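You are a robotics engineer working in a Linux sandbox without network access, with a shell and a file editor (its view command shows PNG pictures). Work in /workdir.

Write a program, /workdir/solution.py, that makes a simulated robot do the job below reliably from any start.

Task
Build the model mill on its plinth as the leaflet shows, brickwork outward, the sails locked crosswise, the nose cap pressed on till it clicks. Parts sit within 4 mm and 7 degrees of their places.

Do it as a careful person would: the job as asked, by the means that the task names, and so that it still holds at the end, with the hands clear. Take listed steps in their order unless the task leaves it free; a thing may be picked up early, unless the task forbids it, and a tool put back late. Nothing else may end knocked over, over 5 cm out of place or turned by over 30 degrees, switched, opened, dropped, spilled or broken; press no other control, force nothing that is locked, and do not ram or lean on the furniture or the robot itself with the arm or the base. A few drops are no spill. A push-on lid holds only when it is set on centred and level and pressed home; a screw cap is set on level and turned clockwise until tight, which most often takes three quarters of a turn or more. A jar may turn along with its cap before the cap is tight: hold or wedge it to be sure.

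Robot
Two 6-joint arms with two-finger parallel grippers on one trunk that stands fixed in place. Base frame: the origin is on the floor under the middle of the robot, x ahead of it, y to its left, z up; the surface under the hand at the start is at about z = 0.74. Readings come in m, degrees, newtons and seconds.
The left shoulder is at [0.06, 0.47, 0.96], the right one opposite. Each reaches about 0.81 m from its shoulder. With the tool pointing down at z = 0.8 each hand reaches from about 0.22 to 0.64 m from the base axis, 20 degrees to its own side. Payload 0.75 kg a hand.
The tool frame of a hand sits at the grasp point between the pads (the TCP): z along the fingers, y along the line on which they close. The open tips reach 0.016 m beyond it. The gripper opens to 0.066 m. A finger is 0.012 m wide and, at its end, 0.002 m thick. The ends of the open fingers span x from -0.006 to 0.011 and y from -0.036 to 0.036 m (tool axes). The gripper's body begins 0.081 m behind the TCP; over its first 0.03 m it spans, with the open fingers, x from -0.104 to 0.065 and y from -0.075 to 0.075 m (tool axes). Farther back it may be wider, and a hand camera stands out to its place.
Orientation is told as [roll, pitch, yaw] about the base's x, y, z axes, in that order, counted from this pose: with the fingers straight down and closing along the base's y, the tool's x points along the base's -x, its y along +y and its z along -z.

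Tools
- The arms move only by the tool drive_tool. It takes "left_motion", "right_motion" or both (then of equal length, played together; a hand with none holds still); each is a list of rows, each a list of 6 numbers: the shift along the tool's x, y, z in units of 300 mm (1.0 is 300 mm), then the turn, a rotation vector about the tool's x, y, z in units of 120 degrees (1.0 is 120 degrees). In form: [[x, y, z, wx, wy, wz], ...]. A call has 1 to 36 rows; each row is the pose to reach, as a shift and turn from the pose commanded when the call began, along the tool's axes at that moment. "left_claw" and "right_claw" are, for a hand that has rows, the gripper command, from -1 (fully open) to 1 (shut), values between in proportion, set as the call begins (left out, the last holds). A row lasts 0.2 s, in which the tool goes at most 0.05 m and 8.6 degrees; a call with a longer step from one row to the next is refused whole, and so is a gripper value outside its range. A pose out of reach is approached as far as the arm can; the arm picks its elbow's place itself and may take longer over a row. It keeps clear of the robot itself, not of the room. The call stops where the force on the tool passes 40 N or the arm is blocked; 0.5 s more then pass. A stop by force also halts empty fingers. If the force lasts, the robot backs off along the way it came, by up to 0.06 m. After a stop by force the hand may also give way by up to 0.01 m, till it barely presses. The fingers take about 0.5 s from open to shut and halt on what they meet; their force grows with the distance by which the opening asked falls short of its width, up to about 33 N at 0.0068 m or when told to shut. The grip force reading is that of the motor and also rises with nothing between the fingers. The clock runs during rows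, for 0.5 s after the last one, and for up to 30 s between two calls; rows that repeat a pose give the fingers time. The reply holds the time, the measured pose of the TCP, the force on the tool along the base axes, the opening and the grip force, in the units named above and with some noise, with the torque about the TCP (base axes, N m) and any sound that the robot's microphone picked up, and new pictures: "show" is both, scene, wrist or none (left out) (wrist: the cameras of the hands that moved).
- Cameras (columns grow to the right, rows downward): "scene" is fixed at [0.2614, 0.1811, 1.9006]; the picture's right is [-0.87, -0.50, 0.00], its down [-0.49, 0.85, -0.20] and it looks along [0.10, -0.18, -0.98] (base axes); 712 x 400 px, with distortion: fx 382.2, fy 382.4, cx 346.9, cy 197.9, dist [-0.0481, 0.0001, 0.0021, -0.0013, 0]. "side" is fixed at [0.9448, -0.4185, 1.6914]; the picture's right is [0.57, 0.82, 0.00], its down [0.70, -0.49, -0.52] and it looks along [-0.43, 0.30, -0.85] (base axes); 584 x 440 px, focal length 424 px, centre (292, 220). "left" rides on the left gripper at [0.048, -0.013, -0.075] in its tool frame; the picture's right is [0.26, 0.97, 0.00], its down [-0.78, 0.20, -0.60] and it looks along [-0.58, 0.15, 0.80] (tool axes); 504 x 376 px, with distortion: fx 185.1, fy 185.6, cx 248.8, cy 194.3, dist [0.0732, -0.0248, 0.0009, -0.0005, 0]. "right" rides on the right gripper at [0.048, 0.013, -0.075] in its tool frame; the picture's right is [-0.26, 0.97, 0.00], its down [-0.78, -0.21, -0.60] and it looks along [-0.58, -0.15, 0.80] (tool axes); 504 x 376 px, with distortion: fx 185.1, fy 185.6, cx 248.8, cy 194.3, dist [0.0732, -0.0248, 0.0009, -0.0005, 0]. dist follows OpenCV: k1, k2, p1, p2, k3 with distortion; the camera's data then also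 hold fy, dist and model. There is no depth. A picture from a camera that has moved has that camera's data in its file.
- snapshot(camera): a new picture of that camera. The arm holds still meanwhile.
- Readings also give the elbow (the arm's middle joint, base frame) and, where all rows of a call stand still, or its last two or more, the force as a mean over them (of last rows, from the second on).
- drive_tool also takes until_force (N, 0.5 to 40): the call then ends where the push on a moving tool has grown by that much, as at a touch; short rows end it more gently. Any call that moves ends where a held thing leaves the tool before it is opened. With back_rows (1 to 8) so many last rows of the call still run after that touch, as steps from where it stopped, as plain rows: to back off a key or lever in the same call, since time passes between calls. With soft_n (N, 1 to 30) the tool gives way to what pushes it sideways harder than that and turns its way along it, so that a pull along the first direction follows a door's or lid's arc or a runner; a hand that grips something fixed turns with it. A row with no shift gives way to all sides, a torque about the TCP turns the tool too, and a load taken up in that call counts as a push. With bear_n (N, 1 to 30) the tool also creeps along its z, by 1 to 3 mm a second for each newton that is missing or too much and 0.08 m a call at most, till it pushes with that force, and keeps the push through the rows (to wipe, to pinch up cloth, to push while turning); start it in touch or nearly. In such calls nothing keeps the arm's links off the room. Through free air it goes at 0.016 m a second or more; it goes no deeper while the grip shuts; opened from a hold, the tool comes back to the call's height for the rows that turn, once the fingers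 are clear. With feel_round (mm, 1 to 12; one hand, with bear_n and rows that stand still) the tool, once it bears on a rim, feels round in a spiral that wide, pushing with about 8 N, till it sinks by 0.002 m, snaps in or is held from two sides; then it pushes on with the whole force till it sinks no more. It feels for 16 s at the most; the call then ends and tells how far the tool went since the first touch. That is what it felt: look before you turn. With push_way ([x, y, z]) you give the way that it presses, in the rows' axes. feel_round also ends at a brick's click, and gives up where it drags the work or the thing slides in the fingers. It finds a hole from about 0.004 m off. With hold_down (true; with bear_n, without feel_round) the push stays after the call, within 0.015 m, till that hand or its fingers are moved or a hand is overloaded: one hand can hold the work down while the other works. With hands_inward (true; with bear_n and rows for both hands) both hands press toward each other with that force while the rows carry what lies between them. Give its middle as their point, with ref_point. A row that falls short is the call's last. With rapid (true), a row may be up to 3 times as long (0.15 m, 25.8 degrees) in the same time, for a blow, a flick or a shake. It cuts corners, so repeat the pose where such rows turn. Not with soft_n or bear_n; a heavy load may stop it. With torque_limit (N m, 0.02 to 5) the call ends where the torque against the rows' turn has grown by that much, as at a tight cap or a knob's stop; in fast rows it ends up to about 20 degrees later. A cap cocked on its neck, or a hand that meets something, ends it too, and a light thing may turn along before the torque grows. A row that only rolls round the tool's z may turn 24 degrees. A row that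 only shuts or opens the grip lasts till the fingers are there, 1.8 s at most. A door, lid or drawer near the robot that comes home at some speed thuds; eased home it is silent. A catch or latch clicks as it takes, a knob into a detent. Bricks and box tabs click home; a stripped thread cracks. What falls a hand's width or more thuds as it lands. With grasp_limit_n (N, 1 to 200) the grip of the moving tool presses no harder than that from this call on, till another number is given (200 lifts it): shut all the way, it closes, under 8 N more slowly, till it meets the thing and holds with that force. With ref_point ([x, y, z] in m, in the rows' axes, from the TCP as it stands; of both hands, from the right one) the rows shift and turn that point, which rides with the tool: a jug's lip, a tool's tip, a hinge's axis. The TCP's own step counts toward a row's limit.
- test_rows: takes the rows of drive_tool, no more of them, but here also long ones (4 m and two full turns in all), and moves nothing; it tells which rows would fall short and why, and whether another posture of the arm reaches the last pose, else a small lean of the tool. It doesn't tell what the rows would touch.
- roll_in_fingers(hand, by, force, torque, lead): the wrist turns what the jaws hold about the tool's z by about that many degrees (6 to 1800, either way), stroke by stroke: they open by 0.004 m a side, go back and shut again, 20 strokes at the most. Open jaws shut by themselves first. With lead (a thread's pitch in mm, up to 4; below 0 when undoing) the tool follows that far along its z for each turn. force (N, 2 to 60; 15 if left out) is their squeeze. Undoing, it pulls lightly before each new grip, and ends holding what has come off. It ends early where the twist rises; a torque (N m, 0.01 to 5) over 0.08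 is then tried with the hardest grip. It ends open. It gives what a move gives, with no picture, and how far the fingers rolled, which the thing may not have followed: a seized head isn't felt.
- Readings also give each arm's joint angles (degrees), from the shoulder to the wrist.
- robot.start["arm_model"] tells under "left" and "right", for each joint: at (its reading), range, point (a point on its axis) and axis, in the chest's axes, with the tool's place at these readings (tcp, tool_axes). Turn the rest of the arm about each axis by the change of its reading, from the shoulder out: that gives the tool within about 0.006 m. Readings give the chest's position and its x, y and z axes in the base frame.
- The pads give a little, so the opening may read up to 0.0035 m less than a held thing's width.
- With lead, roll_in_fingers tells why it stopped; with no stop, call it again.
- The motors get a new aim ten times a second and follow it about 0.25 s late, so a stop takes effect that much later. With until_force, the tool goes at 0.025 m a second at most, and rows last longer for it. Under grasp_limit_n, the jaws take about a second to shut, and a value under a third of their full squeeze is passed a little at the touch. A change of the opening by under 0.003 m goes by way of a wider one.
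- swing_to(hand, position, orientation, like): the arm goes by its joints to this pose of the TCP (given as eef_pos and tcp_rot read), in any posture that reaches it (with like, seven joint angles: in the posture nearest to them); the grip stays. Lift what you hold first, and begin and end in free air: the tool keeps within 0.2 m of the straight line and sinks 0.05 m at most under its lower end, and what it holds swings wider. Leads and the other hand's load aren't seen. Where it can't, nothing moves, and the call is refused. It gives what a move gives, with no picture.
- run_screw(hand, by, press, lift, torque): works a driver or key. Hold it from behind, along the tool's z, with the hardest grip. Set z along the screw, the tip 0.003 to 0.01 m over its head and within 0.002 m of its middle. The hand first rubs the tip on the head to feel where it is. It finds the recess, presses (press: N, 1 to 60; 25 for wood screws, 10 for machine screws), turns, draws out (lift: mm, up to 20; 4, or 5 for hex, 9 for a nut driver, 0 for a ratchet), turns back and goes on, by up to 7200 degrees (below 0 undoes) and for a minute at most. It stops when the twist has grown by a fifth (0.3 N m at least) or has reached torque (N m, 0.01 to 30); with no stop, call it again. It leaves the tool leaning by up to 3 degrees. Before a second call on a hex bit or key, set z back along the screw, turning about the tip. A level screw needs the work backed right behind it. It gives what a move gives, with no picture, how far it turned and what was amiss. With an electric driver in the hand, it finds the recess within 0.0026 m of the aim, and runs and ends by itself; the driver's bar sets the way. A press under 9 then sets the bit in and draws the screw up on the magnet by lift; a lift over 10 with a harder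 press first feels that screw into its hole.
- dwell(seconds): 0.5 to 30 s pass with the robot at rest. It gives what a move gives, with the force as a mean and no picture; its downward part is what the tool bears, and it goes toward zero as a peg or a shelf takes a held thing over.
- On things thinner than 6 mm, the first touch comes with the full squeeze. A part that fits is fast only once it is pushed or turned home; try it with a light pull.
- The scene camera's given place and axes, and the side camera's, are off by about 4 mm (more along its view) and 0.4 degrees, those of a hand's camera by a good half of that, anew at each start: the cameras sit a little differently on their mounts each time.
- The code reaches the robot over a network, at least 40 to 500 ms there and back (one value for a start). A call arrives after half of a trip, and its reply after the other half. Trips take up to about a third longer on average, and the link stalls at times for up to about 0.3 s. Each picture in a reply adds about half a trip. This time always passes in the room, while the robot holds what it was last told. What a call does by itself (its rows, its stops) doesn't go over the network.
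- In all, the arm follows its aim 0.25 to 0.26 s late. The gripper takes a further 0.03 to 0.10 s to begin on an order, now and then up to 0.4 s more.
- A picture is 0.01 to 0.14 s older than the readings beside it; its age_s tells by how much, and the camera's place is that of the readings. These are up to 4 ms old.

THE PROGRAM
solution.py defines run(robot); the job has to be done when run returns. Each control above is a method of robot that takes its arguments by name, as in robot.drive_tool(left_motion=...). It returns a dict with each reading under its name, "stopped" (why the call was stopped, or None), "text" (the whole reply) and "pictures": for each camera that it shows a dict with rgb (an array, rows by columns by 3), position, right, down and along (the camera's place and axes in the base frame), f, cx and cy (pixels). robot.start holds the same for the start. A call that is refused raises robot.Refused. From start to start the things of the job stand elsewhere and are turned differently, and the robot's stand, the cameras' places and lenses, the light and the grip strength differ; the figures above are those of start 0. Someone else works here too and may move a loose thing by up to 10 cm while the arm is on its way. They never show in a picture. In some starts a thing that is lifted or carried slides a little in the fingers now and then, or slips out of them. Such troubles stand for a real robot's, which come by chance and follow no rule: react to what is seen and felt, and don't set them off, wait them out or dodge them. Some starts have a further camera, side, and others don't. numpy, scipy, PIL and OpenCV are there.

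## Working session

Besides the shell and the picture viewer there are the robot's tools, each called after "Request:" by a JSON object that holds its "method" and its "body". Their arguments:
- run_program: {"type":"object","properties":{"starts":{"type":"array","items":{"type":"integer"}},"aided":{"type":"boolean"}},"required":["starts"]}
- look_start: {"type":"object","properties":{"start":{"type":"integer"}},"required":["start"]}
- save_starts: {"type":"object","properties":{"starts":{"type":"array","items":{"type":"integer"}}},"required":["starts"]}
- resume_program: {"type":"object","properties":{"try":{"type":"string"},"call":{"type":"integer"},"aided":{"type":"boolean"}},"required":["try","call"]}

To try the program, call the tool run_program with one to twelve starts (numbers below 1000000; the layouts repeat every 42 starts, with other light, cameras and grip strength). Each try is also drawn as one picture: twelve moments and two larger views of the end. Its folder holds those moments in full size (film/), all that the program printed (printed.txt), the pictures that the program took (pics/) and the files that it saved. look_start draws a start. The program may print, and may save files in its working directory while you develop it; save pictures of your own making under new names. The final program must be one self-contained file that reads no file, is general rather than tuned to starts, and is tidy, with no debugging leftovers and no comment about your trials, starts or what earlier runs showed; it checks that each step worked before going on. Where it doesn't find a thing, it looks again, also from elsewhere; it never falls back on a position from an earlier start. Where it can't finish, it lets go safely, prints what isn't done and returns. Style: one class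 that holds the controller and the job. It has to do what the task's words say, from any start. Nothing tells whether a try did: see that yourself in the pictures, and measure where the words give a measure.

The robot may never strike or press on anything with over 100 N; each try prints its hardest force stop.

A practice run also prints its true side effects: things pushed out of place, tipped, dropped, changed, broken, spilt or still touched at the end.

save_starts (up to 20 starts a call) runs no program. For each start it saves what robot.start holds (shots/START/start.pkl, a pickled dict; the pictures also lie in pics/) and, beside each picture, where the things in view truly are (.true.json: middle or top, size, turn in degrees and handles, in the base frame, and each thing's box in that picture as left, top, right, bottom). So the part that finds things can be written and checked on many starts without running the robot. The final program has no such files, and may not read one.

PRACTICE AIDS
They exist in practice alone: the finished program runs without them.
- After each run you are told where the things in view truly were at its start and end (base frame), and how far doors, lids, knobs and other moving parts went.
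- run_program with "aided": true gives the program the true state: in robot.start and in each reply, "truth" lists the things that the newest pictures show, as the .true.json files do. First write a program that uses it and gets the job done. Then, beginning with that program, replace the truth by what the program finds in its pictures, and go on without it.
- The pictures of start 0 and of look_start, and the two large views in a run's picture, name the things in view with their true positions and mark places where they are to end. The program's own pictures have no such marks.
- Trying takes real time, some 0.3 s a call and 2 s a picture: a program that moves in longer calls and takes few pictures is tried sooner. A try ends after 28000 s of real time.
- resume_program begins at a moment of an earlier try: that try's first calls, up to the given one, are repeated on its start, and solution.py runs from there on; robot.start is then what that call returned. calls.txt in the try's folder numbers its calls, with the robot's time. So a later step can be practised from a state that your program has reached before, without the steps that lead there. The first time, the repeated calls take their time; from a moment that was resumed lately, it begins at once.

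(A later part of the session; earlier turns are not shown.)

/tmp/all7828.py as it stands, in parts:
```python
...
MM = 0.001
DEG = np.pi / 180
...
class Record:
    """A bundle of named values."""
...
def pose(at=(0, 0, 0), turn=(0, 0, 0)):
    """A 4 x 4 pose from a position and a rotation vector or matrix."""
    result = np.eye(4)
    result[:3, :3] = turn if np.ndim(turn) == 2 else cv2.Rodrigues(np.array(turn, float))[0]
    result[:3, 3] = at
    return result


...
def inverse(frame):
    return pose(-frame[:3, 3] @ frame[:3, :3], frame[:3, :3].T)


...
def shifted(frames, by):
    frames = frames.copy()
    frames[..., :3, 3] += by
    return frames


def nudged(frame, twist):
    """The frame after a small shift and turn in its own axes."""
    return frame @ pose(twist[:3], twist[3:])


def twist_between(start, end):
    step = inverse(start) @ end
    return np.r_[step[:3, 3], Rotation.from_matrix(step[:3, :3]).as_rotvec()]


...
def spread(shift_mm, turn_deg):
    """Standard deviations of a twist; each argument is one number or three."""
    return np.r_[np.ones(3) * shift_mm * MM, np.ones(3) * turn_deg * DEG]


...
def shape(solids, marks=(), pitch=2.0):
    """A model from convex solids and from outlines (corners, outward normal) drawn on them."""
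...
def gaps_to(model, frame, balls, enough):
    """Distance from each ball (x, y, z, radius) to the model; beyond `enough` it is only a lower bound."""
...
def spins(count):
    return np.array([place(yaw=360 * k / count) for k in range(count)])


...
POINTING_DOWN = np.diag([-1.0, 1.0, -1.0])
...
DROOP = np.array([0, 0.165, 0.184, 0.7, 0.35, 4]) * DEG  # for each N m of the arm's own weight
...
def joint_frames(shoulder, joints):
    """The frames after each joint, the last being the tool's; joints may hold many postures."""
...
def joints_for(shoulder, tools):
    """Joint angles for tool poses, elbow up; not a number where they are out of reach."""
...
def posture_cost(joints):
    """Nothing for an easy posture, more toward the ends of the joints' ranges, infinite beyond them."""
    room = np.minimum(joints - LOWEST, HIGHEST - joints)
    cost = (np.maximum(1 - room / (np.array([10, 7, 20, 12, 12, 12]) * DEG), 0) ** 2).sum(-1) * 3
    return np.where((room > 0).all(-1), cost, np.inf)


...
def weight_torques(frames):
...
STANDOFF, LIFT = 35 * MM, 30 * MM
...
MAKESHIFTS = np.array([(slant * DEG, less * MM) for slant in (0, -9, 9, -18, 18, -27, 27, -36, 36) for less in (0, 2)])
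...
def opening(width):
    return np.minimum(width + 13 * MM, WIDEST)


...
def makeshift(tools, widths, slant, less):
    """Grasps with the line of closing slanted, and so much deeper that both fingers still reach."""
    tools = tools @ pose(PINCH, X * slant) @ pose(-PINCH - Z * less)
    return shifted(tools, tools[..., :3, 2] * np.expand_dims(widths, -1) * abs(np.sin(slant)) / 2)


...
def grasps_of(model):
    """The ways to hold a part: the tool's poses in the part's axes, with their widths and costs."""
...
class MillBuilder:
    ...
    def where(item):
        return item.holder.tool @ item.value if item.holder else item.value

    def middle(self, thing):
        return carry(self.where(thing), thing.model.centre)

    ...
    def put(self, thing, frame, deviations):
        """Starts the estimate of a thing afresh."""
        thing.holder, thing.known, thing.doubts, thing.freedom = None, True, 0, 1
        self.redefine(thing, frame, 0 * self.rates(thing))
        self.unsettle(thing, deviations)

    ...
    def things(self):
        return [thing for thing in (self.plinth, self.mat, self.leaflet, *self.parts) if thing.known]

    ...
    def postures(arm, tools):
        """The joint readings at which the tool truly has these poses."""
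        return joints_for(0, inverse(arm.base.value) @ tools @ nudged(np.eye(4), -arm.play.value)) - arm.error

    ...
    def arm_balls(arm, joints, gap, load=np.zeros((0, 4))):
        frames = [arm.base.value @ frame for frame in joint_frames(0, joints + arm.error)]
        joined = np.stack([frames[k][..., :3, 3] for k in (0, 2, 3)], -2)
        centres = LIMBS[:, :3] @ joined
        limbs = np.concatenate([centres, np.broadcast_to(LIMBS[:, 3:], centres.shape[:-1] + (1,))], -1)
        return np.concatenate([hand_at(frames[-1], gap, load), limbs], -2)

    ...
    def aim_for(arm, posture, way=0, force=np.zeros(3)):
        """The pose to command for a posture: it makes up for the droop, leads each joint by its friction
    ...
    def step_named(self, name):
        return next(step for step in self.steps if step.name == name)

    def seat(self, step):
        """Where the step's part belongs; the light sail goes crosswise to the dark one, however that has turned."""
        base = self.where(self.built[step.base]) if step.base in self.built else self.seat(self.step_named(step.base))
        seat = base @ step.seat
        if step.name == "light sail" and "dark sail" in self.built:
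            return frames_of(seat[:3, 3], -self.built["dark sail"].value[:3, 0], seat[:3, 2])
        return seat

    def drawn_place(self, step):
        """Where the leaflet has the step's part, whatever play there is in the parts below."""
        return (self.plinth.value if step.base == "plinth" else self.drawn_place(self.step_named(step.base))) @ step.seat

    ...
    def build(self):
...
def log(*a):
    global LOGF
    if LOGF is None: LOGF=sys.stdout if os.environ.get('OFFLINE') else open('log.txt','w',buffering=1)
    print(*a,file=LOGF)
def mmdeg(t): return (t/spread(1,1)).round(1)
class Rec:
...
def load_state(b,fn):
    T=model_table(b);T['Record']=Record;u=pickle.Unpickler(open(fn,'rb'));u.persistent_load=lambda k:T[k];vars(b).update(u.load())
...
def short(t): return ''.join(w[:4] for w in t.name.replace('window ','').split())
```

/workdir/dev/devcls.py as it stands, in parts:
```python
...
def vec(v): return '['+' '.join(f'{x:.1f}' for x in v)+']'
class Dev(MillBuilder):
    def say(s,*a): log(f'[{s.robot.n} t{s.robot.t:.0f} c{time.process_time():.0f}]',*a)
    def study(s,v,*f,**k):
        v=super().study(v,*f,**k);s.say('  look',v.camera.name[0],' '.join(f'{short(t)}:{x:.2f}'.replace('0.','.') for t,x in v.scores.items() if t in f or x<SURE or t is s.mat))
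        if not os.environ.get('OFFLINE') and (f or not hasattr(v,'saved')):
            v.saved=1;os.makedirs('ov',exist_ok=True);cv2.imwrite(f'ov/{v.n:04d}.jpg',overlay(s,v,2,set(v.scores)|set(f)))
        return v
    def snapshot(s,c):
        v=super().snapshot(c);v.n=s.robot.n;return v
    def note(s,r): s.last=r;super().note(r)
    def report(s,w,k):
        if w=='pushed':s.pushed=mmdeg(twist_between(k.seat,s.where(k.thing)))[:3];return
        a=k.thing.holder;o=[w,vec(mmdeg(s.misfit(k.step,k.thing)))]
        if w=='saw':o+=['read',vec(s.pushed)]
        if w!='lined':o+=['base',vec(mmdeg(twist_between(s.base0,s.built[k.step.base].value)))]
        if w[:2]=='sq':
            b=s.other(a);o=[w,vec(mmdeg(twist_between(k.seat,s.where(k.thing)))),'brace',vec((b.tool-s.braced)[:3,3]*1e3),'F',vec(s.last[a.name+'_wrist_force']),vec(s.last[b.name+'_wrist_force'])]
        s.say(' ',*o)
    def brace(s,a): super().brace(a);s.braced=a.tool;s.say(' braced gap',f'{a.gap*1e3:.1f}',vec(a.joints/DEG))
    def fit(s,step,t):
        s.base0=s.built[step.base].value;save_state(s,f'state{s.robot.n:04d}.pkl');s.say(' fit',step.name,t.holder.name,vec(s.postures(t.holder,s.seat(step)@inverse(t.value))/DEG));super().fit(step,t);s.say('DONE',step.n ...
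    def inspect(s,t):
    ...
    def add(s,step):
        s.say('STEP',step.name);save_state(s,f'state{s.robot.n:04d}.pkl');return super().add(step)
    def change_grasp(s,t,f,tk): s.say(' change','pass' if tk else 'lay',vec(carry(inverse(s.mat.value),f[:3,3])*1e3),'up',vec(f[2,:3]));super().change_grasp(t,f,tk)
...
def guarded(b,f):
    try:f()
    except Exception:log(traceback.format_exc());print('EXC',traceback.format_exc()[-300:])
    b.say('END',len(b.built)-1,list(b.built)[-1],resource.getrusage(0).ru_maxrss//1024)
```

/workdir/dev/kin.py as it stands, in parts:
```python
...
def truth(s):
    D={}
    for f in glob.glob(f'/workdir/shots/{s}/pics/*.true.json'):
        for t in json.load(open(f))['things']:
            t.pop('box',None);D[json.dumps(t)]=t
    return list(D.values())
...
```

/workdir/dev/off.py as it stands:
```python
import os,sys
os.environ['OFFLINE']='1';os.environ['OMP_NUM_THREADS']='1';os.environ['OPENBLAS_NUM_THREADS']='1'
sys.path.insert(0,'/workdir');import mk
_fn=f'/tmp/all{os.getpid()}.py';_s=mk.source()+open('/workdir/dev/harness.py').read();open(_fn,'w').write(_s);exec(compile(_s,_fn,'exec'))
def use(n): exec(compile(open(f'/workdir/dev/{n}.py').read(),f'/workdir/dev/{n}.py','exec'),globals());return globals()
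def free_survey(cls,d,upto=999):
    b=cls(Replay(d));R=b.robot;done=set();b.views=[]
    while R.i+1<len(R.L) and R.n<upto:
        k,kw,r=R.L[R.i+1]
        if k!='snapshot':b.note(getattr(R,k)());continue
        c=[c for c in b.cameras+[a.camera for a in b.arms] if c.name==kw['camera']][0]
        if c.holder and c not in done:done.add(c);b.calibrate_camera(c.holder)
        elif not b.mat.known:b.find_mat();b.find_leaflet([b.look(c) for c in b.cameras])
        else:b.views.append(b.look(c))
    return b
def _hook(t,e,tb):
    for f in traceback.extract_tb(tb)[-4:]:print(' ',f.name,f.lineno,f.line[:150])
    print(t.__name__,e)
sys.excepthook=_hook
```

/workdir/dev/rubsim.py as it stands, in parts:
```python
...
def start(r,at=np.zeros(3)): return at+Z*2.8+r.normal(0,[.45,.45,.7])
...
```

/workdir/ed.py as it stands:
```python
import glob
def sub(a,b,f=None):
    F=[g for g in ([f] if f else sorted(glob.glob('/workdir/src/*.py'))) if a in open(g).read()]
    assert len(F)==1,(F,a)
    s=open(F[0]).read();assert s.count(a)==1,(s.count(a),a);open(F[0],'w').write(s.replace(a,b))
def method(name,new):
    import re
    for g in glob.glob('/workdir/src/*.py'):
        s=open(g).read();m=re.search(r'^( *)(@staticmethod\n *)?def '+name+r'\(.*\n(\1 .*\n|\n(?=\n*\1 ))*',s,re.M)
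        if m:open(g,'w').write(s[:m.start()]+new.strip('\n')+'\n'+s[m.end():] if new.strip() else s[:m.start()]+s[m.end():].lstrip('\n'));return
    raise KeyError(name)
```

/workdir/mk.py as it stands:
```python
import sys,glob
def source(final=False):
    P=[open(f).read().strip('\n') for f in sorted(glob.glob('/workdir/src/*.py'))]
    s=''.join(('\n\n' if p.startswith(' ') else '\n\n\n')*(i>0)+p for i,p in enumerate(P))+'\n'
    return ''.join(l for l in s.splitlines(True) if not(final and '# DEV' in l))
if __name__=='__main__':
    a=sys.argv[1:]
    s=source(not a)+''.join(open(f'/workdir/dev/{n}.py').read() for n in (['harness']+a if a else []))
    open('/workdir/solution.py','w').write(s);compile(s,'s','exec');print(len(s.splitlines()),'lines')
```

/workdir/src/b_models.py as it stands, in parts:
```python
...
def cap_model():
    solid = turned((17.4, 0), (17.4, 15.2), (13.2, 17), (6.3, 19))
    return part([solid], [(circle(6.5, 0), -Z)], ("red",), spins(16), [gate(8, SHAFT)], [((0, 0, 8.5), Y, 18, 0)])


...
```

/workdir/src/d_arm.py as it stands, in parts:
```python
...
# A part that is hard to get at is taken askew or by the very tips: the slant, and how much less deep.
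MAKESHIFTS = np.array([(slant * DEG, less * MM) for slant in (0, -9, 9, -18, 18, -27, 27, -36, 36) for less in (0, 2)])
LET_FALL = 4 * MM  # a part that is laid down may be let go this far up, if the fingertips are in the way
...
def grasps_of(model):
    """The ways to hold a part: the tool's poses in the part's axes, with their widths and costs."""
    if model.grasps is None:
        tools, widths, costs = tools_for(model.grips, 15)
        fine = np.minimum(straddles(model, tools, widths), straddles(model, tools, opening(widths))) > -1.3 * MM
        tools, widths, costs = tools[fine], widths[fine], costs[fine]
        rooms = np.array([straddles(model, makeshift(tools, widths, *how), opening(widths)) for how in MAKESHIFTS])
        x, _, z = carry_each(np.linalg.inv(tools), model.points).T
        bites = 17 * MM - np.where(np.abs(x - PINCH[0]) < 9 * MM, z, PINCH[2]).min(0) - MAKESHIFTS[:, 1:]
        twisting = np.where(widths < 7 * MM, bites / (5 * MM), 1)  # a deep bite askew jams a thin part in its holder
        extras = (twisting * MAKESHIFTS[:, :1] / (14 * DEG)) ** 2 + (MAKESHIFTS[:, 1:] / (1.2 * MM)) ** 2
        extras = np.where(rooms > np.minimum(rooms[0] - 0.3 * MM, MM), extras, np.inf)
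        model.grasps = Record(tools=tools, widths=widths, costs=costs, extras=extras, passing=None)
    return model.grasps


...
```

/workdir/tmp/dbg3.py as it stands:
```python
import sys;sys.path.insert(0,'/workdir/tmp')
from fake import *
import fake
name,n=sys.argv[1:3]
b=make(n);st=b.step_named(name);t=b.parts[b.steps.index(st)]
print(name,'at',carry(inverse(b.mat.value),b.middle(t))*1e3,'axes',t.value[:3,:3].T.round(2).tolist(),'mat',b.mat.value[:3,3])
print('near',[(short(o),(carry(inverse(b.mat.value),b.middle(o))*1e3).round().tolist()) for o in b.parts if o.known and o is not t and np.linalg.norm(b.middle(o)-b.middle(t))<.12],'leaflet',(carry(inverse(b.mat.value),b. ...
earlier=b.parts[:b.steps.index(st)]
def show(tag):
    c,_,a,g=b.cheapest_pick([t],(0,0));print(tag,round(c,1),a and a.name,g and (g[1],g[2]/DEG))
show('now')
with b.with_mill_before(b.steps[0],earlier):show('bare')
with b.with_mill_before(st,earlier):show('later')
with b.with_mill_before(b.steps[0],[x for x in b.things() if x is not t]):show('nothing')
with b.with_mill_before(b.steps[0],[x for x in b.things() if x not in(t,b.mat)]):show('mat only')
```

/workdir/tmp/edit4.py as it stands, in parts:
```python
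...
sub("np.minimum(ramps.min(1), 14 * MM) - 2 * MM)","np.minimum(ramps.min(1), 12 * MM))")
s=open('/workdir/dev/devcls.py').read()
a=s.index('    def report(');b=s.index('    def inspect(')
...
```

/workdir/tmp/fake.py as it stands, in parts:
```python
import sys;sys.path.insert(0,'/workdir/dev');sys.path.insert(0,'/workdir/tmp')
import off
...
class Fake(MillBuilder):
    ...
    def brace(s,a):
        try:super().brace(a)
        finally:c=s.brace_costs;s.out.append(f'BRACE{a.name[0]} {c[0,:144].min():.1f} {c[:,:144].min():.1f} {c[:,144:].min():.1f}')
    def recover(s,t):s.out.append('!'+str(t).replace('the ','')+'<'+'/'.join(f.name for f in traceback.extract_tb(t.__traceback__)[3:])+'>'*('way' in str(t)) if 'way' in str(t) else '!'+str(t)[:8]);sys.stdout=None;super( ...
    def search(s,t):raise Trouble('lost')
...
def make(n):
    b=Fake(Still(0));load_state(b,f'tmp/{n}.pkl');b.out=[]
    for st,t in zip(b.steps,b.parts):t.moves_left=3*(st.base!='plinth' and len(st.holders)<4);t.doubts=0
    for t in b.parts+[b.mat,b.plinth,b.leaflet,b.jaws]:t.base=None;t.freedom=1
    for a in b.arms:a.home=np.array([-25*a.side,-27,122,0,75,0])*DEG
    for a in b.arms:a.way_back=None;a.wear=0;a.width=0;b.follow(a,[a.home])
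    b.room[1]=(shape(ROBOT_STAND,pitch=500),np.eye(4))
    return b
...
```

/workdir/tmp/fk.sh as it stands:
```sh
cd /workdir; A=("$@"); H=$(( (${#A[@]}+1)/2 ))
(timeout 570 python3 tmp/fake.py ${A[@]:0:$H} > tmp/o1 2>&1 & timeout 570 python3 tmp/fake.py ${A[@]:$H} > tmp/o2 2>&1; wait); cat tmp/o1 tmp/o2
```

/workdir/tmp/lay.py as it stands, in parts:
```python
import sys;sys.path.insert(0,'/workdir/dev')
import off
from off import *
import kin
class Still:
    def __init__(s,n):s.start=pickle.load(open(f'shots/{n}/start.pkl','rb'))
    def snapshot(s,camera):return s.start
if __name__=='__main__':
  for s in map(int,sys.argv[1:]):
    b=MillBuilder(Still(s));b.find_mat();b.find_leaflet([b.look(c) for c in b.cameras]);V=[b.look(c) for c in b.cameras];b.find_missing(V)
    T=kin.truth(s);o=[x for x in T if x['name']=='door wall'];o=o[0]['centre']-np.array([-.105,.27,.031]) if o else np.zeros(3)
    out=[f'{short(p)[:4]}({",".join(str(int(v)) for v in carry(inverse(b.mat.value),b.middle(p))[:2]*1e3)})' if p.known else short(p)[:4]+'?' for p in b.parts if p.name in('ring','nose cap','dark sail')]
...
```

```bash
cd /workdir; python3 - <<'E'
import sys;sys.path.insert(0,'dev');sys.path.insert(0,'tmp')
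import kin,numpy as np
np.set_printoptions(precision=3,suppress=True)
for s in range(42):
    T=kin.truth(s);o=[x for x in T if x['name']=='mill head']
    r=[x for x in T if x['name']=='mill roof']
    if r and o:
        o=o[0]['centre']-np.array([.034,-.145,0]);r=r[0];print(s,o[:2],((r['centre']-o)[:2]*1e3).round(),r['centre'][2],{k:v for k,v in r.items() if k not in('name','centre','box')})
E
```

```text
0 [ 0.525 -0.005] [135.  65.] 0.771 {'size': [0.046, 0.054, 0.039], 'yaw': 0.0, 'tilt': 0, 'foot_top_z': [0.752, 0.791]}
1 [ 0.425 -0.005] [135.  65.] 0.771 {'size': [0.046, 0.054, 0.039], 'yaw': 0.0, 'tilt': 0, 'foot_top_z': [0.752, 0.791]}
2 [ 0.525 -0.005] [-128.  105.] 0.77 {'size': [0.046, 0.054, 0.039], 'yaw': 85.0, 'tilt': 0, 'foot_top_z': [0.751, 0.79]}
3 [0.475 0.045] [-128.   22.] 0.77 {'size': [0.046, 0.054, 0.039], 'yaw': 19.0, 'tilt': 0, 'foot_top_z': [0.751, 0.79]}
4 [0.475 0.095] [135.  65.] 0.771 {'size': [0.046, 0.054, 0.039], 'yaw': 0.0, 'tilt': 0, 'foot_top_z': [0.752, 0.791]}
5 [ 0.425 -0.005] [135.  65.] 0.771 {'size': [0.046, 0.054, 0.039], 'yaw': 0.0, 'tilt': 0, 'foot_top_z': [0.752, 0.791]}
6 [0.475 0.045] [147. 154.] 0.77 {'size': [0.046, 0.054, 0.039], 'yaw': -6.0, 'tilt': 0, 'foot_top_z': [0.751, 0.79]}
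7 [ 0.525 -0.005] [ -7. 144.] 0.77 {'size': [0.046, 0.054, 0.039], 'yaw': 81.0, 'tilt': 0, 'foot_top_z': [0.751, 0.79]}
8 [ 0.425 -0.005] [ -98. -157.] 0.77 {'size': [0.046, 0.054, 0.039], 'yaw': -45.0, 'tilt': 0, 'foot_top_z': [0.751, 0.79]}
9 [ 0.425 -0.005] [135.  65.] 0.771 {'size': [0.046, 0.054, 0.039], 'yaw': 0.0, 'tilt': 0, 'foot_top_z': [0.752, 0.791]}
10 [ 0.525 -0.005] [130.  25.] 0.771 {'size': [0.046, 0.054, 0.039], 'yaw': -25.0, 'tilt': 2, 'foot_top_z': [0.75, 0.791]}
11 [ 0.475 -0.005] [135.  65.] 0.771 {'size': [0.046, 0.054, 0.039], 'yaw': 0.0, 'tilt': 0, 'foot_top_z': [0.752, 0.791]}
12 [ 0.525 -0.005] [-143.  -29.] 0.77 {'size': [0.046, 0.054, 0.039], 'yaw': 177.0, 'tilt': 0, 'foot_top_z': [0.751, 0.79]}
13 [ 0.525 -0.005] [135.  65.] 0.771 {'size': [0.046, 0.054, 0.039], 'yaw': 0.0, 'tilt': 0, 'foot_top_z': [0.752, 0.791]}
14 [0.525 0.095] [135.  65.] 0.771 {'size': [0.046, 0.054, 0.039], 'yaw': 0.0, 'tilt': 0, 'foot_top_z': [0.752, 0.791]}
15 [ 0.475 -0.005] [122. 165.] 0.77 {'size': [0.046, 0.054, 0.039], 'yaw': -30.0, 'tilt': 0, 'foot_top_z': [0.751, 0.79]}
16 [ 0.475 -0.005] [135.  65.] 0.771 {'size': [0.046, 0.054, 0.039], 'yaw': 0.0, 'tilt': 0, 'foot_top_z': [0.752, 0.791]}
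17 [ 0.425 -0.005] [135.  65.] 0.771 {'size': [0.046, 0.054, 0.039], 'yaw': 0.0, 'tilt': 0, 'foot_top_z': [0.752, 0.791]}
18 [ 0.425 -0.005] [123.  31.] 0.771 {'size': [0.046, 0.054, 0.039], 'yaw': -177.0, 'tilt': 2, 'foot_top_z': [0.75, 0.792]}
19 [ 0.425 -0.005] [-148.  100.] 0.77 {'size': [0.046, 0.054, 0.039], 'yaw': -114.0, 'tilt': 0, 'foot_top_z': [0.751, 0.79]}
20 [ 0.525 -0.005] [135.  65.] 0.771 {'size': [0.046, 0.054, 0.039], 'yaw': 0.0, 'tilt': 0, 'foot_top_z': [0.752, 0.791]}
21 [0.475 0.095] [135.  65.] 0.771 {'size': [0.046, 0.054, 0.039], 'yaw': 0.0, 'tilt': 0, 'foot_top_z': [0.752, 0.791]}
22 [ 0.525 -0.005] [135.  65.] 0.771 {'size': [0.046, 0.054, 0.039], 'yaw': 0.0, 'tilt': 0, 'foot_top_z': [0.752, 0.791]}
23 [ 0.475 -0.005] [135.  65.] 0.771 {'size': [0.046, 0.054, 0.039], 'yaw': 0.0, 'tilt': 0, 'foot_top_z': [0.752, 0.791]}
24 [ 0.475 -0.005] [-22. 252.] 0.77 {'size': [0.046, 0.054, 0.039], 'yaw': 36.0, 'tilt': 0, 'foot_top_z': [0.751, 0.79]}
25 [0.475 0.045] [-119.  106.] 0.77 {'size': [0.046, 0.054, 0.039], 'yaw': -108.0, 'tilt': 0, 'foot_top_z': [0.751, 0.79]}
26 [ 0.525 -0.005] [135.  65.] 0.771 {'size': [0.046, 0.054, 0.039], 'yaw': 0.0, 'tilt': 0, 'foot_top_z': [0.752, 0.791]}
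27 [0.525 0.095] [135.  65.] 0.771 {'size': [0.046, 0.054, 0.039], 'yaw': 0.0, 'tilt': 0, 'foot_top_z': [0.752, 0.791]}
28 [ 0.525 -0.005] [135.  65.] 0.771 {'size': [0.046, 0.054, 0.039], 'yaw': 0.0, 'tilt': 0, 'foot_top_z': [0.752, 0.791]}
29 [ 0.525 -0.005] [135.  65.] 0.771 {'size': [0.046, 0.054, 0.039], 'yaw': 0.0, 'tilt': 0, 'foot_top_z': [0.752, 0.791]}
30 [ 0.525 -0.005] [135.  65.] 0.771 {'size': [0.046, 0.054, 0.039], 'yaw': 0.0, 'tilt': 0, 'foot_top_z': [0.752, 0.791]}
31 [ 0.475 -0.005] [135.  65.] 0.771 {'size': [0.046, 0.054, 0.039], 'yaw': 0.0, 'tilt': 0, 'foot_top_z': [0.752, 0.791]}
32 [ 0.525 -0.005] [186. 252.] 0.759 {'size': [0.046, 0.054, 0.039], 'yaw': -94.0, 'tilt': 0, 'foot_top_z': [0.74, 0.779]}
33 [0.525 0.095] [135.  65.] 0.771 {'size': [0.046, 0.054, 0.039], 'yaw': 0.0, 'tilt': 0, 'foot_top_z': [0.752, 0.791]}
34 [0.475 0.045] [-28. 243.] 0.77 {'size': [0.046, 0.054, 0.039], 'yaw': 154.0, 'tilt': 0, 'foot_top_z': [0.751, 0.79]}
35 [0.475 0.045] [196. 287.] 0.759 {'size': [0.046, 0.054, 0.039], 'yaw': -122.0, 'tilt': 30, 'foot_top_z': [0.73, 0.787]}
36 [0.475 0.045] [138.  16.] 0.77 {'size': [0.046, 0.054, 0.039], 'yaw': 67.0, 'tilt': 30, 'foot_top_z': [0.741, 0.798]}
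37 [ 0.525 -0.005] [128.  20.] 0.771 {'size': [0.046, 0.054, 0.039], 'yaw': -83.0, 'tilt': 2, 'foot_top_z': [0.75, 0.791]}
38 [0.425 0.045] [ 94. 136.] 0.77 {'size': [0.046, 0.054, 0.039], 'yaw': 174.0, 'tilt': 0, 'foot_top_z': [0.751, 0.79]}
39 [0.475 0.045] [135.  65.] 0.771 {'size': [0.046, 0.054, 0.039], 'yaw': 0.0, 'tilt': 0, 'foot_top_z': [0.752, 0.791]}
40 [ 0.525 -0.005] [ 203. -266.] 0.759 {'size': [0.046, 0.054, 0.039], 'yaw': -108.0, 'tilt': 0, 'foot_top_z': [0.74, 0.779]}
41 [0.475 0.095] [143. 114.] 0.771 {'size': [0.046, 0.054, 0.039], 'yaw': -156.0, 'tilt': 1, 'foot_top_z': [0.75, 0.791]}
```

```bash
cd /workdir; cat > tmp/e3.py <<'E'
import sys;sys.path.insert(0,'/workdir')
from ed import *
sub('for slant in (0, -9, 9, -18, 18, -27, 27, -36, 36) for less in (0, 2)])','for less in (0, 2, 4.5) for slant in (0, -9, 9, -18, 18, -27, 27, -36, 36)])')
sub('extras = np.where(rooms > np.minimum(rooms[0] - 0.3 * MM, MM), extras, np.inf)','extras[(rooms < np.minimum(rooms[0] - 0.3 * MM, MM)) | (bites < 3 * MM)] = np.inf')
sub('("red",), spins(16)','("red",), spins(32)')
E
python3 tmp/e3.py; for a in "nose cap:sv0" "dark sail:sv12" "roof:sv36"; do python3 tmp/dbg3.py "${a%:*}" ${a#*:} | tail -5; done
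```

```text
now inf None None
bare 3.6 right (np.float64(0.018000000000000002), np.float64(0.0))
later inf None None
nothing 2.7 right (np.float64(0.018000000000000002), np.float64(0.0))
mat only 3.5 right (np.float64(0.018000000000000002), np.float64(0.0))
now inf None None
bare inf None None
later inf None None
nothing 2.0 right (np.float64(0.016), np.float64(-18.0))
mat only inf None None
now inf None None
bare inf None None
later inf None None
nothing 1.0 left (np.float64(0.046), np.float64(9.0))
mat only 20.7 left (np.float64(0.046), np.float64(18.0))
```

```bash
cd /workdir; cat > tmp/dbg4.py <<'E'
import sys;sys.path.insert(0,'/workdir/tmp')
from fake import *
name,n=sys.argv[1:3]
b=make(n);st=b.step_named(name);t=b.parts[b.steps.index(st)];g=grasps_of(t.model);L=t.model.likenesses
upto=b.step_named(sys.argv[3]) if len(sys.argv)>3 else st
for s_,p in zip(b.steps[:b.steps.index(upto)],b.parts):b.put(p,b.seat(s_),spread(0,0))
R=[]
for how,ex in zip(MAKESHIFTS,g.extras):
    tools=makeshift(L[:,None]@g.tools,g.widths,*how)
    for arm in b.arms:
        T=t.value@tools;P=b.postures(arm,np.array([T,T@pose(-Z*STANDOFF),shifted(T,Z*LIFT)]));pc=posture_cost(P).max(0);ik=np.isfinite(pc)
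        if not ik.any():continue
        W=np.broadcast_to(g.widths,ik.shape)[ik];B=b.arm_balls(arm,P[:,ik],opening(W))
        O=[o for o in b.things() if o is not t and np.linalg.norm(b.middle(o)-b.middle(t))<.3+o.model.radius]
        G=np.array([gaps_to(o.model,o.value,B.reshape(-1,4),.005).reshape(B.shape[:-1]).min((0,2)) for o in O])
        for k in range(ik.sum()):R.append((G[:,k].min(),arm.name[0],how[0]/DEG,how[1]*1e3,W[k]*1e3,np.broadcast_to(ex,ik.shape)[ik][k],pc[ik][k],T[ik][k][:3,2],[(short(o),round(x*1e3,1)) for o,x in zip(O,G[:,k].tolist()) if x<0]))
R.sort(key=lambda r:-r[0])
for r in R[:8]:print(r[1],'sl %.0f less %.1f w %.0f ex %.1f pc %.1f'%r[2:7],r[7].round(2),r[8])
E
python3 tmp/dbg4.py "nose cap" sv0 fantail;echo; python3 tmp/dbg4.py "nose cap" sv0 deck; echo; python3 tmp/dbg4.py "dark sail" sv12; echo; python3 tmp/dbg4.py roof sv36 deck
```

```text
r sl 27 less 4.5 w 18 ex 17.8 pc 2.4 [ 0.51  0.59 -0.63] [('mat', -2.9)]
r sl 27 less 4.5 w 18 ex 17.8 pc 2.4 [ 0.51  0.59 -0.63] [('mat', -2.9)]
r sl 9 less 4.5 w 18 ex 14.5 pc 2.5 [ 0.54  0.47 -0.7 ] [('mat', -3.1), ('deck', -2.3), ('righrail', -1.3)]
r sl 9 less 4.5 w 18 ex 14.5 pc 2.5 [ 0.54  0.47 -0.7 ] [('mat', -3.1), ('deck', -2.3), ('righrail', -1.3)]
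r sl -27 less 4.5 w 18 ex 17.8 pc 2.8 [ 0.58  0.52 -0.63] [('mat', -3.4), ('deck', -2.7)]
r sl -27 less 4.5 w 18 ex 17.8 pc 2.8 [ 0.58  0.52 -0.63] [('mat', -3.4), ('deck', -2.7)]
r sl -18 less 4.5 w 18 ex 15.7 pc 2.0 [ 0.55  0.49 -0.67] [('mat', -0.9), ('deck', -3.5)]
r sl -18 less 4.5 w 18 ex 15.7 pc 2.0 [ 0.55  0.49 -0.67] [('mat', -0.9), ('deck', -3.5)]

r sl -36 less 4.5 w 18 ex 20.7 pc 2.0 [ 0.62  0.35 -0.7 ] [('mat', -5.7), ('head', -2.5)]
r sl -36 less 4.5 w 18 ex 20.7 pc 2.0 [ 0.62  0.35 -0.7 ] [('mat', -5.7), ('head', -2.5)]
r sl 36 less 4.5 w 18 ex 20.7 pc 2.4 [ 0.62  0.35 -0.7 ] [('mat', -6.1), ('head', -3.2)]
r sl 36 less 4.5 w 18 ex 20.7 pc 2.4 [ 0.62  0.35 -0.7 ] [('mat', -6.1), ('head', -3.2)]
r sl 0 less 4.5 w 18 ex 14.1 pc 3.1 [ 0.67  0.21 -0.71] [('plin', -1.8), ('head', -6.3)]
r sl 0 less 4.5 w 18 ex 14.1 pc 3.1 [ 0.67  0.21 -0.71] [('plin', -1.8), ('head', -6.3)]
r sl -36 less 4.5 w 18 ex 20.7 pc 2.4 [ 0.63  0.33 -0.7 ] [('mat', -6.4), ('head', -4.4)]
r sl -36 less 4.5 w 18 ex 20.7 pc 2.4 [ 0.63  0.33 -0.7 ] [('mat', -6.4), ('head', -4.4)]

r sl -18 less 4.5 w 16 ex 15.7 pc 0.0 [ 0.33  0.18 -0.93] [('mat', -1.0)]
r sl -18 less 4.5 w 16 ex 15.7 pc 1.4 [ 0.33  0.18 -0.93] [('mat', -1.1)]
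r sl 18 less 4.5 w 16 ex 15.7 pc 0.0 [ 0.33  0.18 -0.93] [('mat', -1.2)]
r sl 18 less 4.5 w 16 ex 15.7 pc 2.2 [ 0.33  0.18 -0.93] [('mat', -1.3)]
r sl -18 less 4.5 w 16 ex 15.7 pc 0.0 [ 0.38  0.41 -0.83] [('mat', -1.5)]
r sl -18 less 4.5 w 16 ex 15.7 pc 0.0 [ 0.38  0.41 -0.83] [('mat', -1.6)]
r sl -18 less 4.5 w 16 ex 15.7 pc 0.2 [ 0.42  0.6  -0.68] [('mat', -1.6)]
r sl 18 less 4.5 w 16 ex 15.7 pc 0.0 [ 0.38  0.41 -0.83] [('mat', -1.9)]

l sl -27 less 4.5 w 54 ex inf pc 0.0 [ 0.26 -0.57 -0.78] []
l sl 27 less 4.5 w 54 ex inf pc 0.0 [ 0.34 -0.38 -0.86] []
l sl -27 less 2.0 w 54 ex inf pc 0.0 [ 0.26 -0.57 -0.78] []
l sl 27 less 2.0 w 54 ex inf pc 0.0 [ 0.34 -0.38 -0.86] []
l sl -27 less 0.0 w 54 ex inf pc 0.0 [ 0.26 -0.57 -0.78] []
l sl -27 less 4.5 w 54 ex inf pc 0.0 [ 0.34 -0.38 -0.86] []
l sl 27 less 0.0 w 54 ex inf pc 0.1 [ 0.34 -0.38 -0.86] [('mat', -0.0)]
l sl -27 less 4.5 w 54 ex inf pc 0.2 [ 0.18 -0.75 -0.64] [('widestor', -2.1)]
```

```bash
cd /workdir; cat > tmp/e4.py <<'E'
import sys;sys.path.insert(0,'/workdir')
from ed import *
method('crowding','''
def crowding(gaps, balls):
    """The cost of the gaps that a set of balls leaves to its surroundings; grazing them is a last resort."""
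    costs, grazing = 2 * np.maximum(1 - gaps / (0.3 * balls[..., 3] + 3 * MM), 0) ** 2, -gaps.min(-1) / MM
    return np.where(grazing < 3.5, costs.max(-1) + 0.1 * costs.sum(-1) + (grazing > 0.9) * (10 + 8 * grazing), np.inf)
''')
E
python3 tmp/e4.py; for a in "nose cap:sv0" "roof:sv36"; do python3 tmp/dbg3.py "${a%:*}" ${a#*:} | tail -5; done;  bash tmp/fk.sh sv0 sv12 sv36
```

```text
now inf None None
bare 3.6 right (np.float64(0.018000000000000002), np.float64(0.0))
later 56.4 right (np.float64(0.018000000000000002), np.float64(9.0))
nothing 2.7 right (np.float64(0.018000000000000002), np.float64(0.0))
mat only 3.5 right (np.float64(0.018000000000000002), np.float64(0.0))
now inf None None
bare inf None None
later inf None None
nothing 1.0 left (np.float64(0.046), np.float64(9.0))
mat only 20.7 left (np.float64(0.046), np.float64(18.0))
sv0 [ 0.528  -0.0034] roof:l14sk9w54 PARK LAY leftwall:l10w6 PASS nosecap:r68sk18w18 PARK LAY backwall:l7w6 door:l11w28 LAY fronrail:r13w4 PASS leftrail:r7w4 PASS fant:r13sk27w4 darksail:r7sk27w16 lighsail:r6w34 BRACEr 1.9 1.9 20.8 45s
sv12 [0.5221 0.0089] backwall:l11w6 PASS leftwall:l9w6 PASS doorwall:l11sk-9w6 door:l10w28 LAY leftrail:r14w4 PASS righrail:r7w4 PASS fant:r14sk27w4 darksail:r41sk-18w16 BRACEr 1.9 1.9 20.8 36s
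sv36 [0.4711 0.0424] door:l13w28 LAY fronrail:r7w4 PASS fant:r12sk-18w4 PASS !no grasp !no grasp FAIL roof lighsail:r6w16 BRACEr 1.9 1.9 20.8 38s
```

```bash
cd /workdir; cat > tmp/e5.py <<'E'
import sys;sys.path.insert(0,'/workdir')
from ed import *
f='/workdir/dev/devcls.py'
sub("if w=='pushed':s.pushed=mmdeg(twist_between(k.seat,s.where(k.thing)))[:3];return","if w[:6]=='pushed':s.vig=w[7:10];s.pushed=mmdeg(twist_between(k.seat,k.arm.tool@inverse(k.grip)))[:3];return",f)
sub("o+=['read',vec(s.pushed)]","o+=['v'+s.vig,vec(s.pushed)]",f)
sub("def brace(s,a): super().brace(a);s.braced=a.tool;s.say(' braced gap',","def brace(s,a): super().brace(a);s.braced=a.tool;s.say(f' braced cost {s.brace_costs.min():.1f} gap',",f)
sub("super().fit(step,t);s.say('DONE',step.name)","super().fit(step,t)",f)
sub("return super().add(step)","super().add(step);s.say('DONE',step.name,vec(mmdeg(twist_between(s.drawn_place(step),s.built[step.name].value))))",f)
sub("        s.say('STEP',step.name);","        if s.robot.t>s.limit:raise TimeoutError('limit')\n        s.say('STEP',step.name);",f)
sub("class Dev(MillBuilder):\n","class Dev(MillBuilder):\n    limit=2500\n",f)
sub("    except Exception:log(","    except TimeoutError:print('TIME')\n    except Exception:log(",f)
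sub("super().recover(t)","\n".join(["o=sys.stdout;sys.stdout=None;super().recover(t);sys.stdout=o"]),f)
E
python3 tmp/e5.py; cat > dev/exp_full.py <<'E'
def run(robot):
    b=Dev(Rec(robot));guarded(b,b.build)
E
python3 mk.py devcls exp_full; df -h /workdir | tail -1; du -sh runs/* | sort -h | tail -3
cat > tmp/smoke.py <<'E'
# dev build against a kinematic robot that takes real calls: checks the call paths that fake.py skips
import sys;sys.path.insert(0,'/workdir/dev');sys.path.insert(0,'/workdir/tmp')
import off
from off import *
G=use('devcls');Dev=G['Dev'];G['save_state']=lambda *a,**k:None
class Kin:
    Refused=type('R',(Exception,),{});n=0;t=0
    def __init__(s):s.start=pickle.load(open('shots/0/start.pkl','rb'));s.r=dict(s.start);s.rows=0
    def out(s,a,T):
        q=joints_for(a.shoulder,T);q=q+DROOP*weight_torques(joint_frames(0,q));T=joint_frames(a.shoulder,q)[-1]
        s.r[a.name+'_eef_pos']=T[:3,3];s.r[a.name+'_tcp_rot']=Rotation.from_matrix(T[:3,:3]@POINTING_DOWN).as_euler('xyz',degrees=True)
    def drive_tool(s,**k):
        import json;json.dumps(k);s.n+=1;s.r['text']=''
        for a in s.b.arms:
            R=k.get(a.name+'_motion')
            if R:
                assert np.isfinite(R).all() and len(R)<=36;s.t+=.2*len(R)+.9
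                D=np.diff(R,axis=0,prepend=0);assert np.linalg.norm(D[:,:3],axis=1).max()*300<50 and np.linalg.norm(D[:,3:],axis=1).max()*120<10.5,D
                s.out(a,nudged(a.commanded,R[-1]*spread(300,120)))
                c=k.get(a.name+'_claw')
                if c is not None:s.r[a.name+'_finger_gap']=.033*(1-c) if c<1 else a.width-MM
        if 'left_motion' in k and 'right_motion' in k:
            s.rows+=1
            if s.rows>18:s.r['text']='heard: snap'
        return s.r
class F(Dev):
    limit=1e9
    def regain_aim(s,a):pass
    def snapshot(s,c):s.robot.t+=.6;return Record(pose=s.where(c),scores={})
    def study(s,v,*f,**k):v.scores={t:.9 for t in f};return v
    def study_again(s,*a):pass
    def judge(s,t,g,*a):s.j=getattr(s,'j',0)+1e-7;return .9+s.j,g
    def identify(s,*a):return 0,None
    def survey(s):pass
r=Kin();b=r.b=F(r);load_state(b,f'tmp/{sys.argv[1]}.pkl')
for st,t in zip(b.steps,b.parts):t.moves_left=3*(st.base!='plinth' and len(st.holders)<4);t.doubts=0
for t in b.parts+[b.mat,b.plinth,b.leaflet,b.jaws]:t.base=None;t.freedom=1
for a in b.arms:a.home=np.array([-25*a.side,-27,122,0,75,0])*DEG;a.way_back=None;a.width=0;a.wear=0;a.commanded=b.aim_for(a,a.home);r.out(a,a.commanded)
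b.note(r.r);b.build()
E
python3 tmp/smoke.py sv31 > tmp/o3 2>&1; grep -c . tmp/o3; grep TROUBLE tmp/o3; tail -48 tmp/o3 | cut -c1-150
```

```text
2408 lines
/dev/vda        252G  5.9G   76G   8% /
213M	runs/020_start5
228M	runs/019_start5
255M	runs/020_start31
271
[392 t1242 c28] TROUBLE the nose cap did not click add/fit/fit/click
[408 t1291 c29] TROUBLE the nose cap did not click add/fit/fit/click
[424 t1339 c32] TROUBLE the nose cap did not click add/fit/fit/click
[454 t1436 c36] TROUBLE the nose cap did not click add/fit/fit/click
[470 t1489 c37] TROUBLE the nose cap did not click add/fit/fit/click
[487 t1548 c40] TROUBLE the nose cap did not click add/fit/fit/click
[423 t1336 c32]   squeeze 0 [-0.0 -0.9 3.5 -0.0 0.0 -0.0] brace [-0.0 0.0 -0.0] F [0.1 0.9 -0.4] [0.1 -0.7 -0.5]
[424 t1339 c32]   saw [-0.0 -0.0 14.0 -0.0 0.0 -0.0] v0 [0.0 -0.8 3.5] base [0.0 0.0 0.0 0.0 0.0 0.0]
[424 t1339 c32] TROUBLE the nose cap did not click add/fit/fit/click
[427 t1345 c32] STEP nose cap
[427 t1345 c33]  change lay [-142.0 -182.0 0.0] up [0.0 0.0 1.0]
[435 t1375 c34]  inspect nose cap 0.90 [0.0 0.0 0.0 0.0 0.0 0.0] at [-142.0 -182.0 9.5] up [0.0 0.0 1.0]
[435 t1375 c35]  take right nose cap cost 0.9 w 18 slant 0 at [0.0 0.0 8.5] dir [-0.0 0.0 -1.0]
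[441 t1391 c35]  took gap 17.0 17.0 [0.1 0.1 0.0 -0.0 0.0 -0.0]
[441 t1391 c35]  fit nose cap right [75.9 43.5 84.9 -101.4 78.0 -38.3]
[445 t1407 c36]   lined [-0.0 -0.1 13.0 -0.0 0.0 -0.0]
[446 t1410 c36]   saw [-0.0 -0.8 3.5 -0.0 0.0 -0.0] v0 [-0.0 -0.8 3.5] base [0.0 0.0 0.0 0.0 0.0 0.0]
[450 t1420 c36]  braced cost 3.0 gap 53.0 [-31.5 50.3 80.6 -115.4 74.9 -43.7]
[451 t1425 c36]   squeeze 2 [0. 0. 0.] [1.9 -6.3 -6.3 -1.1 -0.1 -0.4] brace [-10.4 -8.2 0.1] F [0.1 0.9 -0.4] [0.1 -0.7 -0.5]
[453 t1433 c36]   squeeze 0 [-0.1 -0.9 3.5 -0.0 0.0 0.0] brace [-0.0 0.0 -0.0] F [0.1 0.9 -0.4] [0.1 -0.7 -0.5]
[454 t1436 c36]   saw [-0.1 -0.0 14.0 -0.0 0.0 -0.0] v0 [-0.0 -0.8 3.5] base [0.0 0.0 0.0 0.0 0.0 0.0]
[454 t1436 c36] TROUBLE the nose cap did not click add/fit/fit/click
[457 t1442 c36] STEP nose cap
[457 t1442 c36]  fit nose cap right [75.8 42.5 86.2 -101.3 78.0 -139.3]
[460 t1454 c36]   lined [-0.0 -0.1 13.0 -0.0 0.0 -0.0]
[461 t1457 c36]   saw [-0.0 -0.8 3.5 -0.0 0.0 -0.0] v0 [-0.0 -0.8 3.5] base [0.0 0.0 0.0 0.0 0.0 0.0]
[466 t1473 c37]  braced cost 5.6 gap 53.0 [-31.4 49.3 81.0 -115.1 74.7 135.8]
[467 t1478 c37]   squeeze 2 [0. 0. 0.] [1.8 -6.2 -6.3 -1.1 -0.1 -0.4] brace [-10.3 -8.1 0.2] F [0.1 0.9 -0.4] [0.1 -0.7 -0.5]
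[469 t1486 c37]   squeeze 0 [-0.1 -0.9 3.5 -0.0 0.0 0.0] brace [-0.0 0.0 -0.0] F [0.1 0.9 -0.4] [0.1 -0.7 -0.5]
[470 t1489 c37]   saw [-0.1 -0.1 14.0 -0.0 0.0 -0.0] v0 [-0.0 -0.8 3.5] base [0.0 0.0 0.0 0.0 0.0 0.0]
[470 t1489 c37] TROUBLE the nose cap did not click add/fit/fit/click
[473 t1495 c37] STEP nose cap
[473 t1495 c39]  fit nose cap right [76.0 43.6 84.0 -100.9 78.0 39.6]
[477 t1512 c40]   lined [-0.0 -0.1 13.0 -0.0 0.0 -0.0]
[478 t1515 c40]   saw [-0.0 -0.8 3.5 -0.0 0.0 -0.0] v0 [-0.0 -0.8 3.5] base [0.0 0.0 0.0 0.0 0.0 0.0]
[483 t1533 c40]  braced cost 3.6 gap 53.0 [-31.5 50.3 80.6 -115.4 74.9 -43.7]
[484 t1537 c40]   squeeze 2 [0. 0. 0.] [1.9 -6.3 -6.4 -1.1 -0.1 -0.4] brace [-10.4 -8.2 0.1] F [0.1 0.9 -0.4] [0.1 -0.7 -0.5]
[486 t1545 c40]   squeeze 0 [-0.1 -0.9 3.5 -0.0 0.0 0.0] brace [-0.0 0.0 -0.0] F [0.1 0.9 -0.4] [0.1 -0.7 -0.5]
[487 t1548 c40]   saw [-0.0 -0.0 14.0 -0.0 0.0 -0.0] v0 [-0.0 -0.8 3.5] base [0.0 0.0 0.0 0.0 0.0 0.0]
[487 t1548 c40] TROUBLE the nose cap did not click add/fit/fit/click
[490 t1554 c40] STEP nose cap
[490 t1554 c42]  change lay [-97.0 -212.0 0.0] up [0.0 0.0 1.0]
[498 t1585 c42]  inspect nose cap 0.90 [0.0 0.0 0.0 0.0 0.0 0.0] at [-97.0 -212.0 9.5] up [0.0 0.0 1.0]
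[498 t1585 c44]  take right nose cap cost 0.7 w 18 slant 0 at [0.0 0.0 8.5] dir [0.3 -0.1 -1.0]
[505 t1606 c44]  took gap 17.0 17.0 [0.0 0.1 0.0 -0.0 0.0 -0.0]
[505 t1606 c44]  fit nose cap right [75.3 38.9 80.1 -84.7 71.7 105.7]
[509 t1622 c44]   lined [0.0 -0.1 13.0 -0.0 0.0 -0.0]
[510 t1625 c44]   saw [0.0 -0.8 3.5 -0.0 0.0 -0.0] v0 [0.0 -0.8 3.5] base [0.0 0.0 0.0 0.0 0.0 0.0]
[514 t1636 c45]  braced cost 5.0 gap 53.0 [-31.5 50.3 80.6 -115.4 74.9 -43.7]
[515 t1640 c45]   squeeze 2 [0. 0. 0.] [2.5 -6.1 -6.5 -1.1 -0.2 -0.4] brace [-10.4 -8.2 0.1] F [0.1 0.9 -0.4] [0.1 -0.7 -0.5]
[517 t1649 c45]   squeeze 0 [0.0 -0.9 3.5 -0.0 0.0 -0.0] brace [-0.0 0.0 -0.0] F [0.1 0.9 -0.4] [0.1 -0.7 -0.5]
[523 t1660 c45]   left [-0.0 -0.9 3.5 -0.0 0.0 -0.0] base [0.0 0.0 0.0 0.0 0.0 0.0]
[523 t1660 c45] DONE nose cap [-3.5 -0.8 3.7 -0.1 -0.0 -0.1]
The mill is built.
```

```bash
cd /workdir
mkdir -p tmp/frozen; nohup nice -n 19 python3 tmp/fake.py $(for i in $(seq 0 41); do echo st$i; done) > tmp/fk_all.txt 2>&1 &
```

```text
(no output)
```

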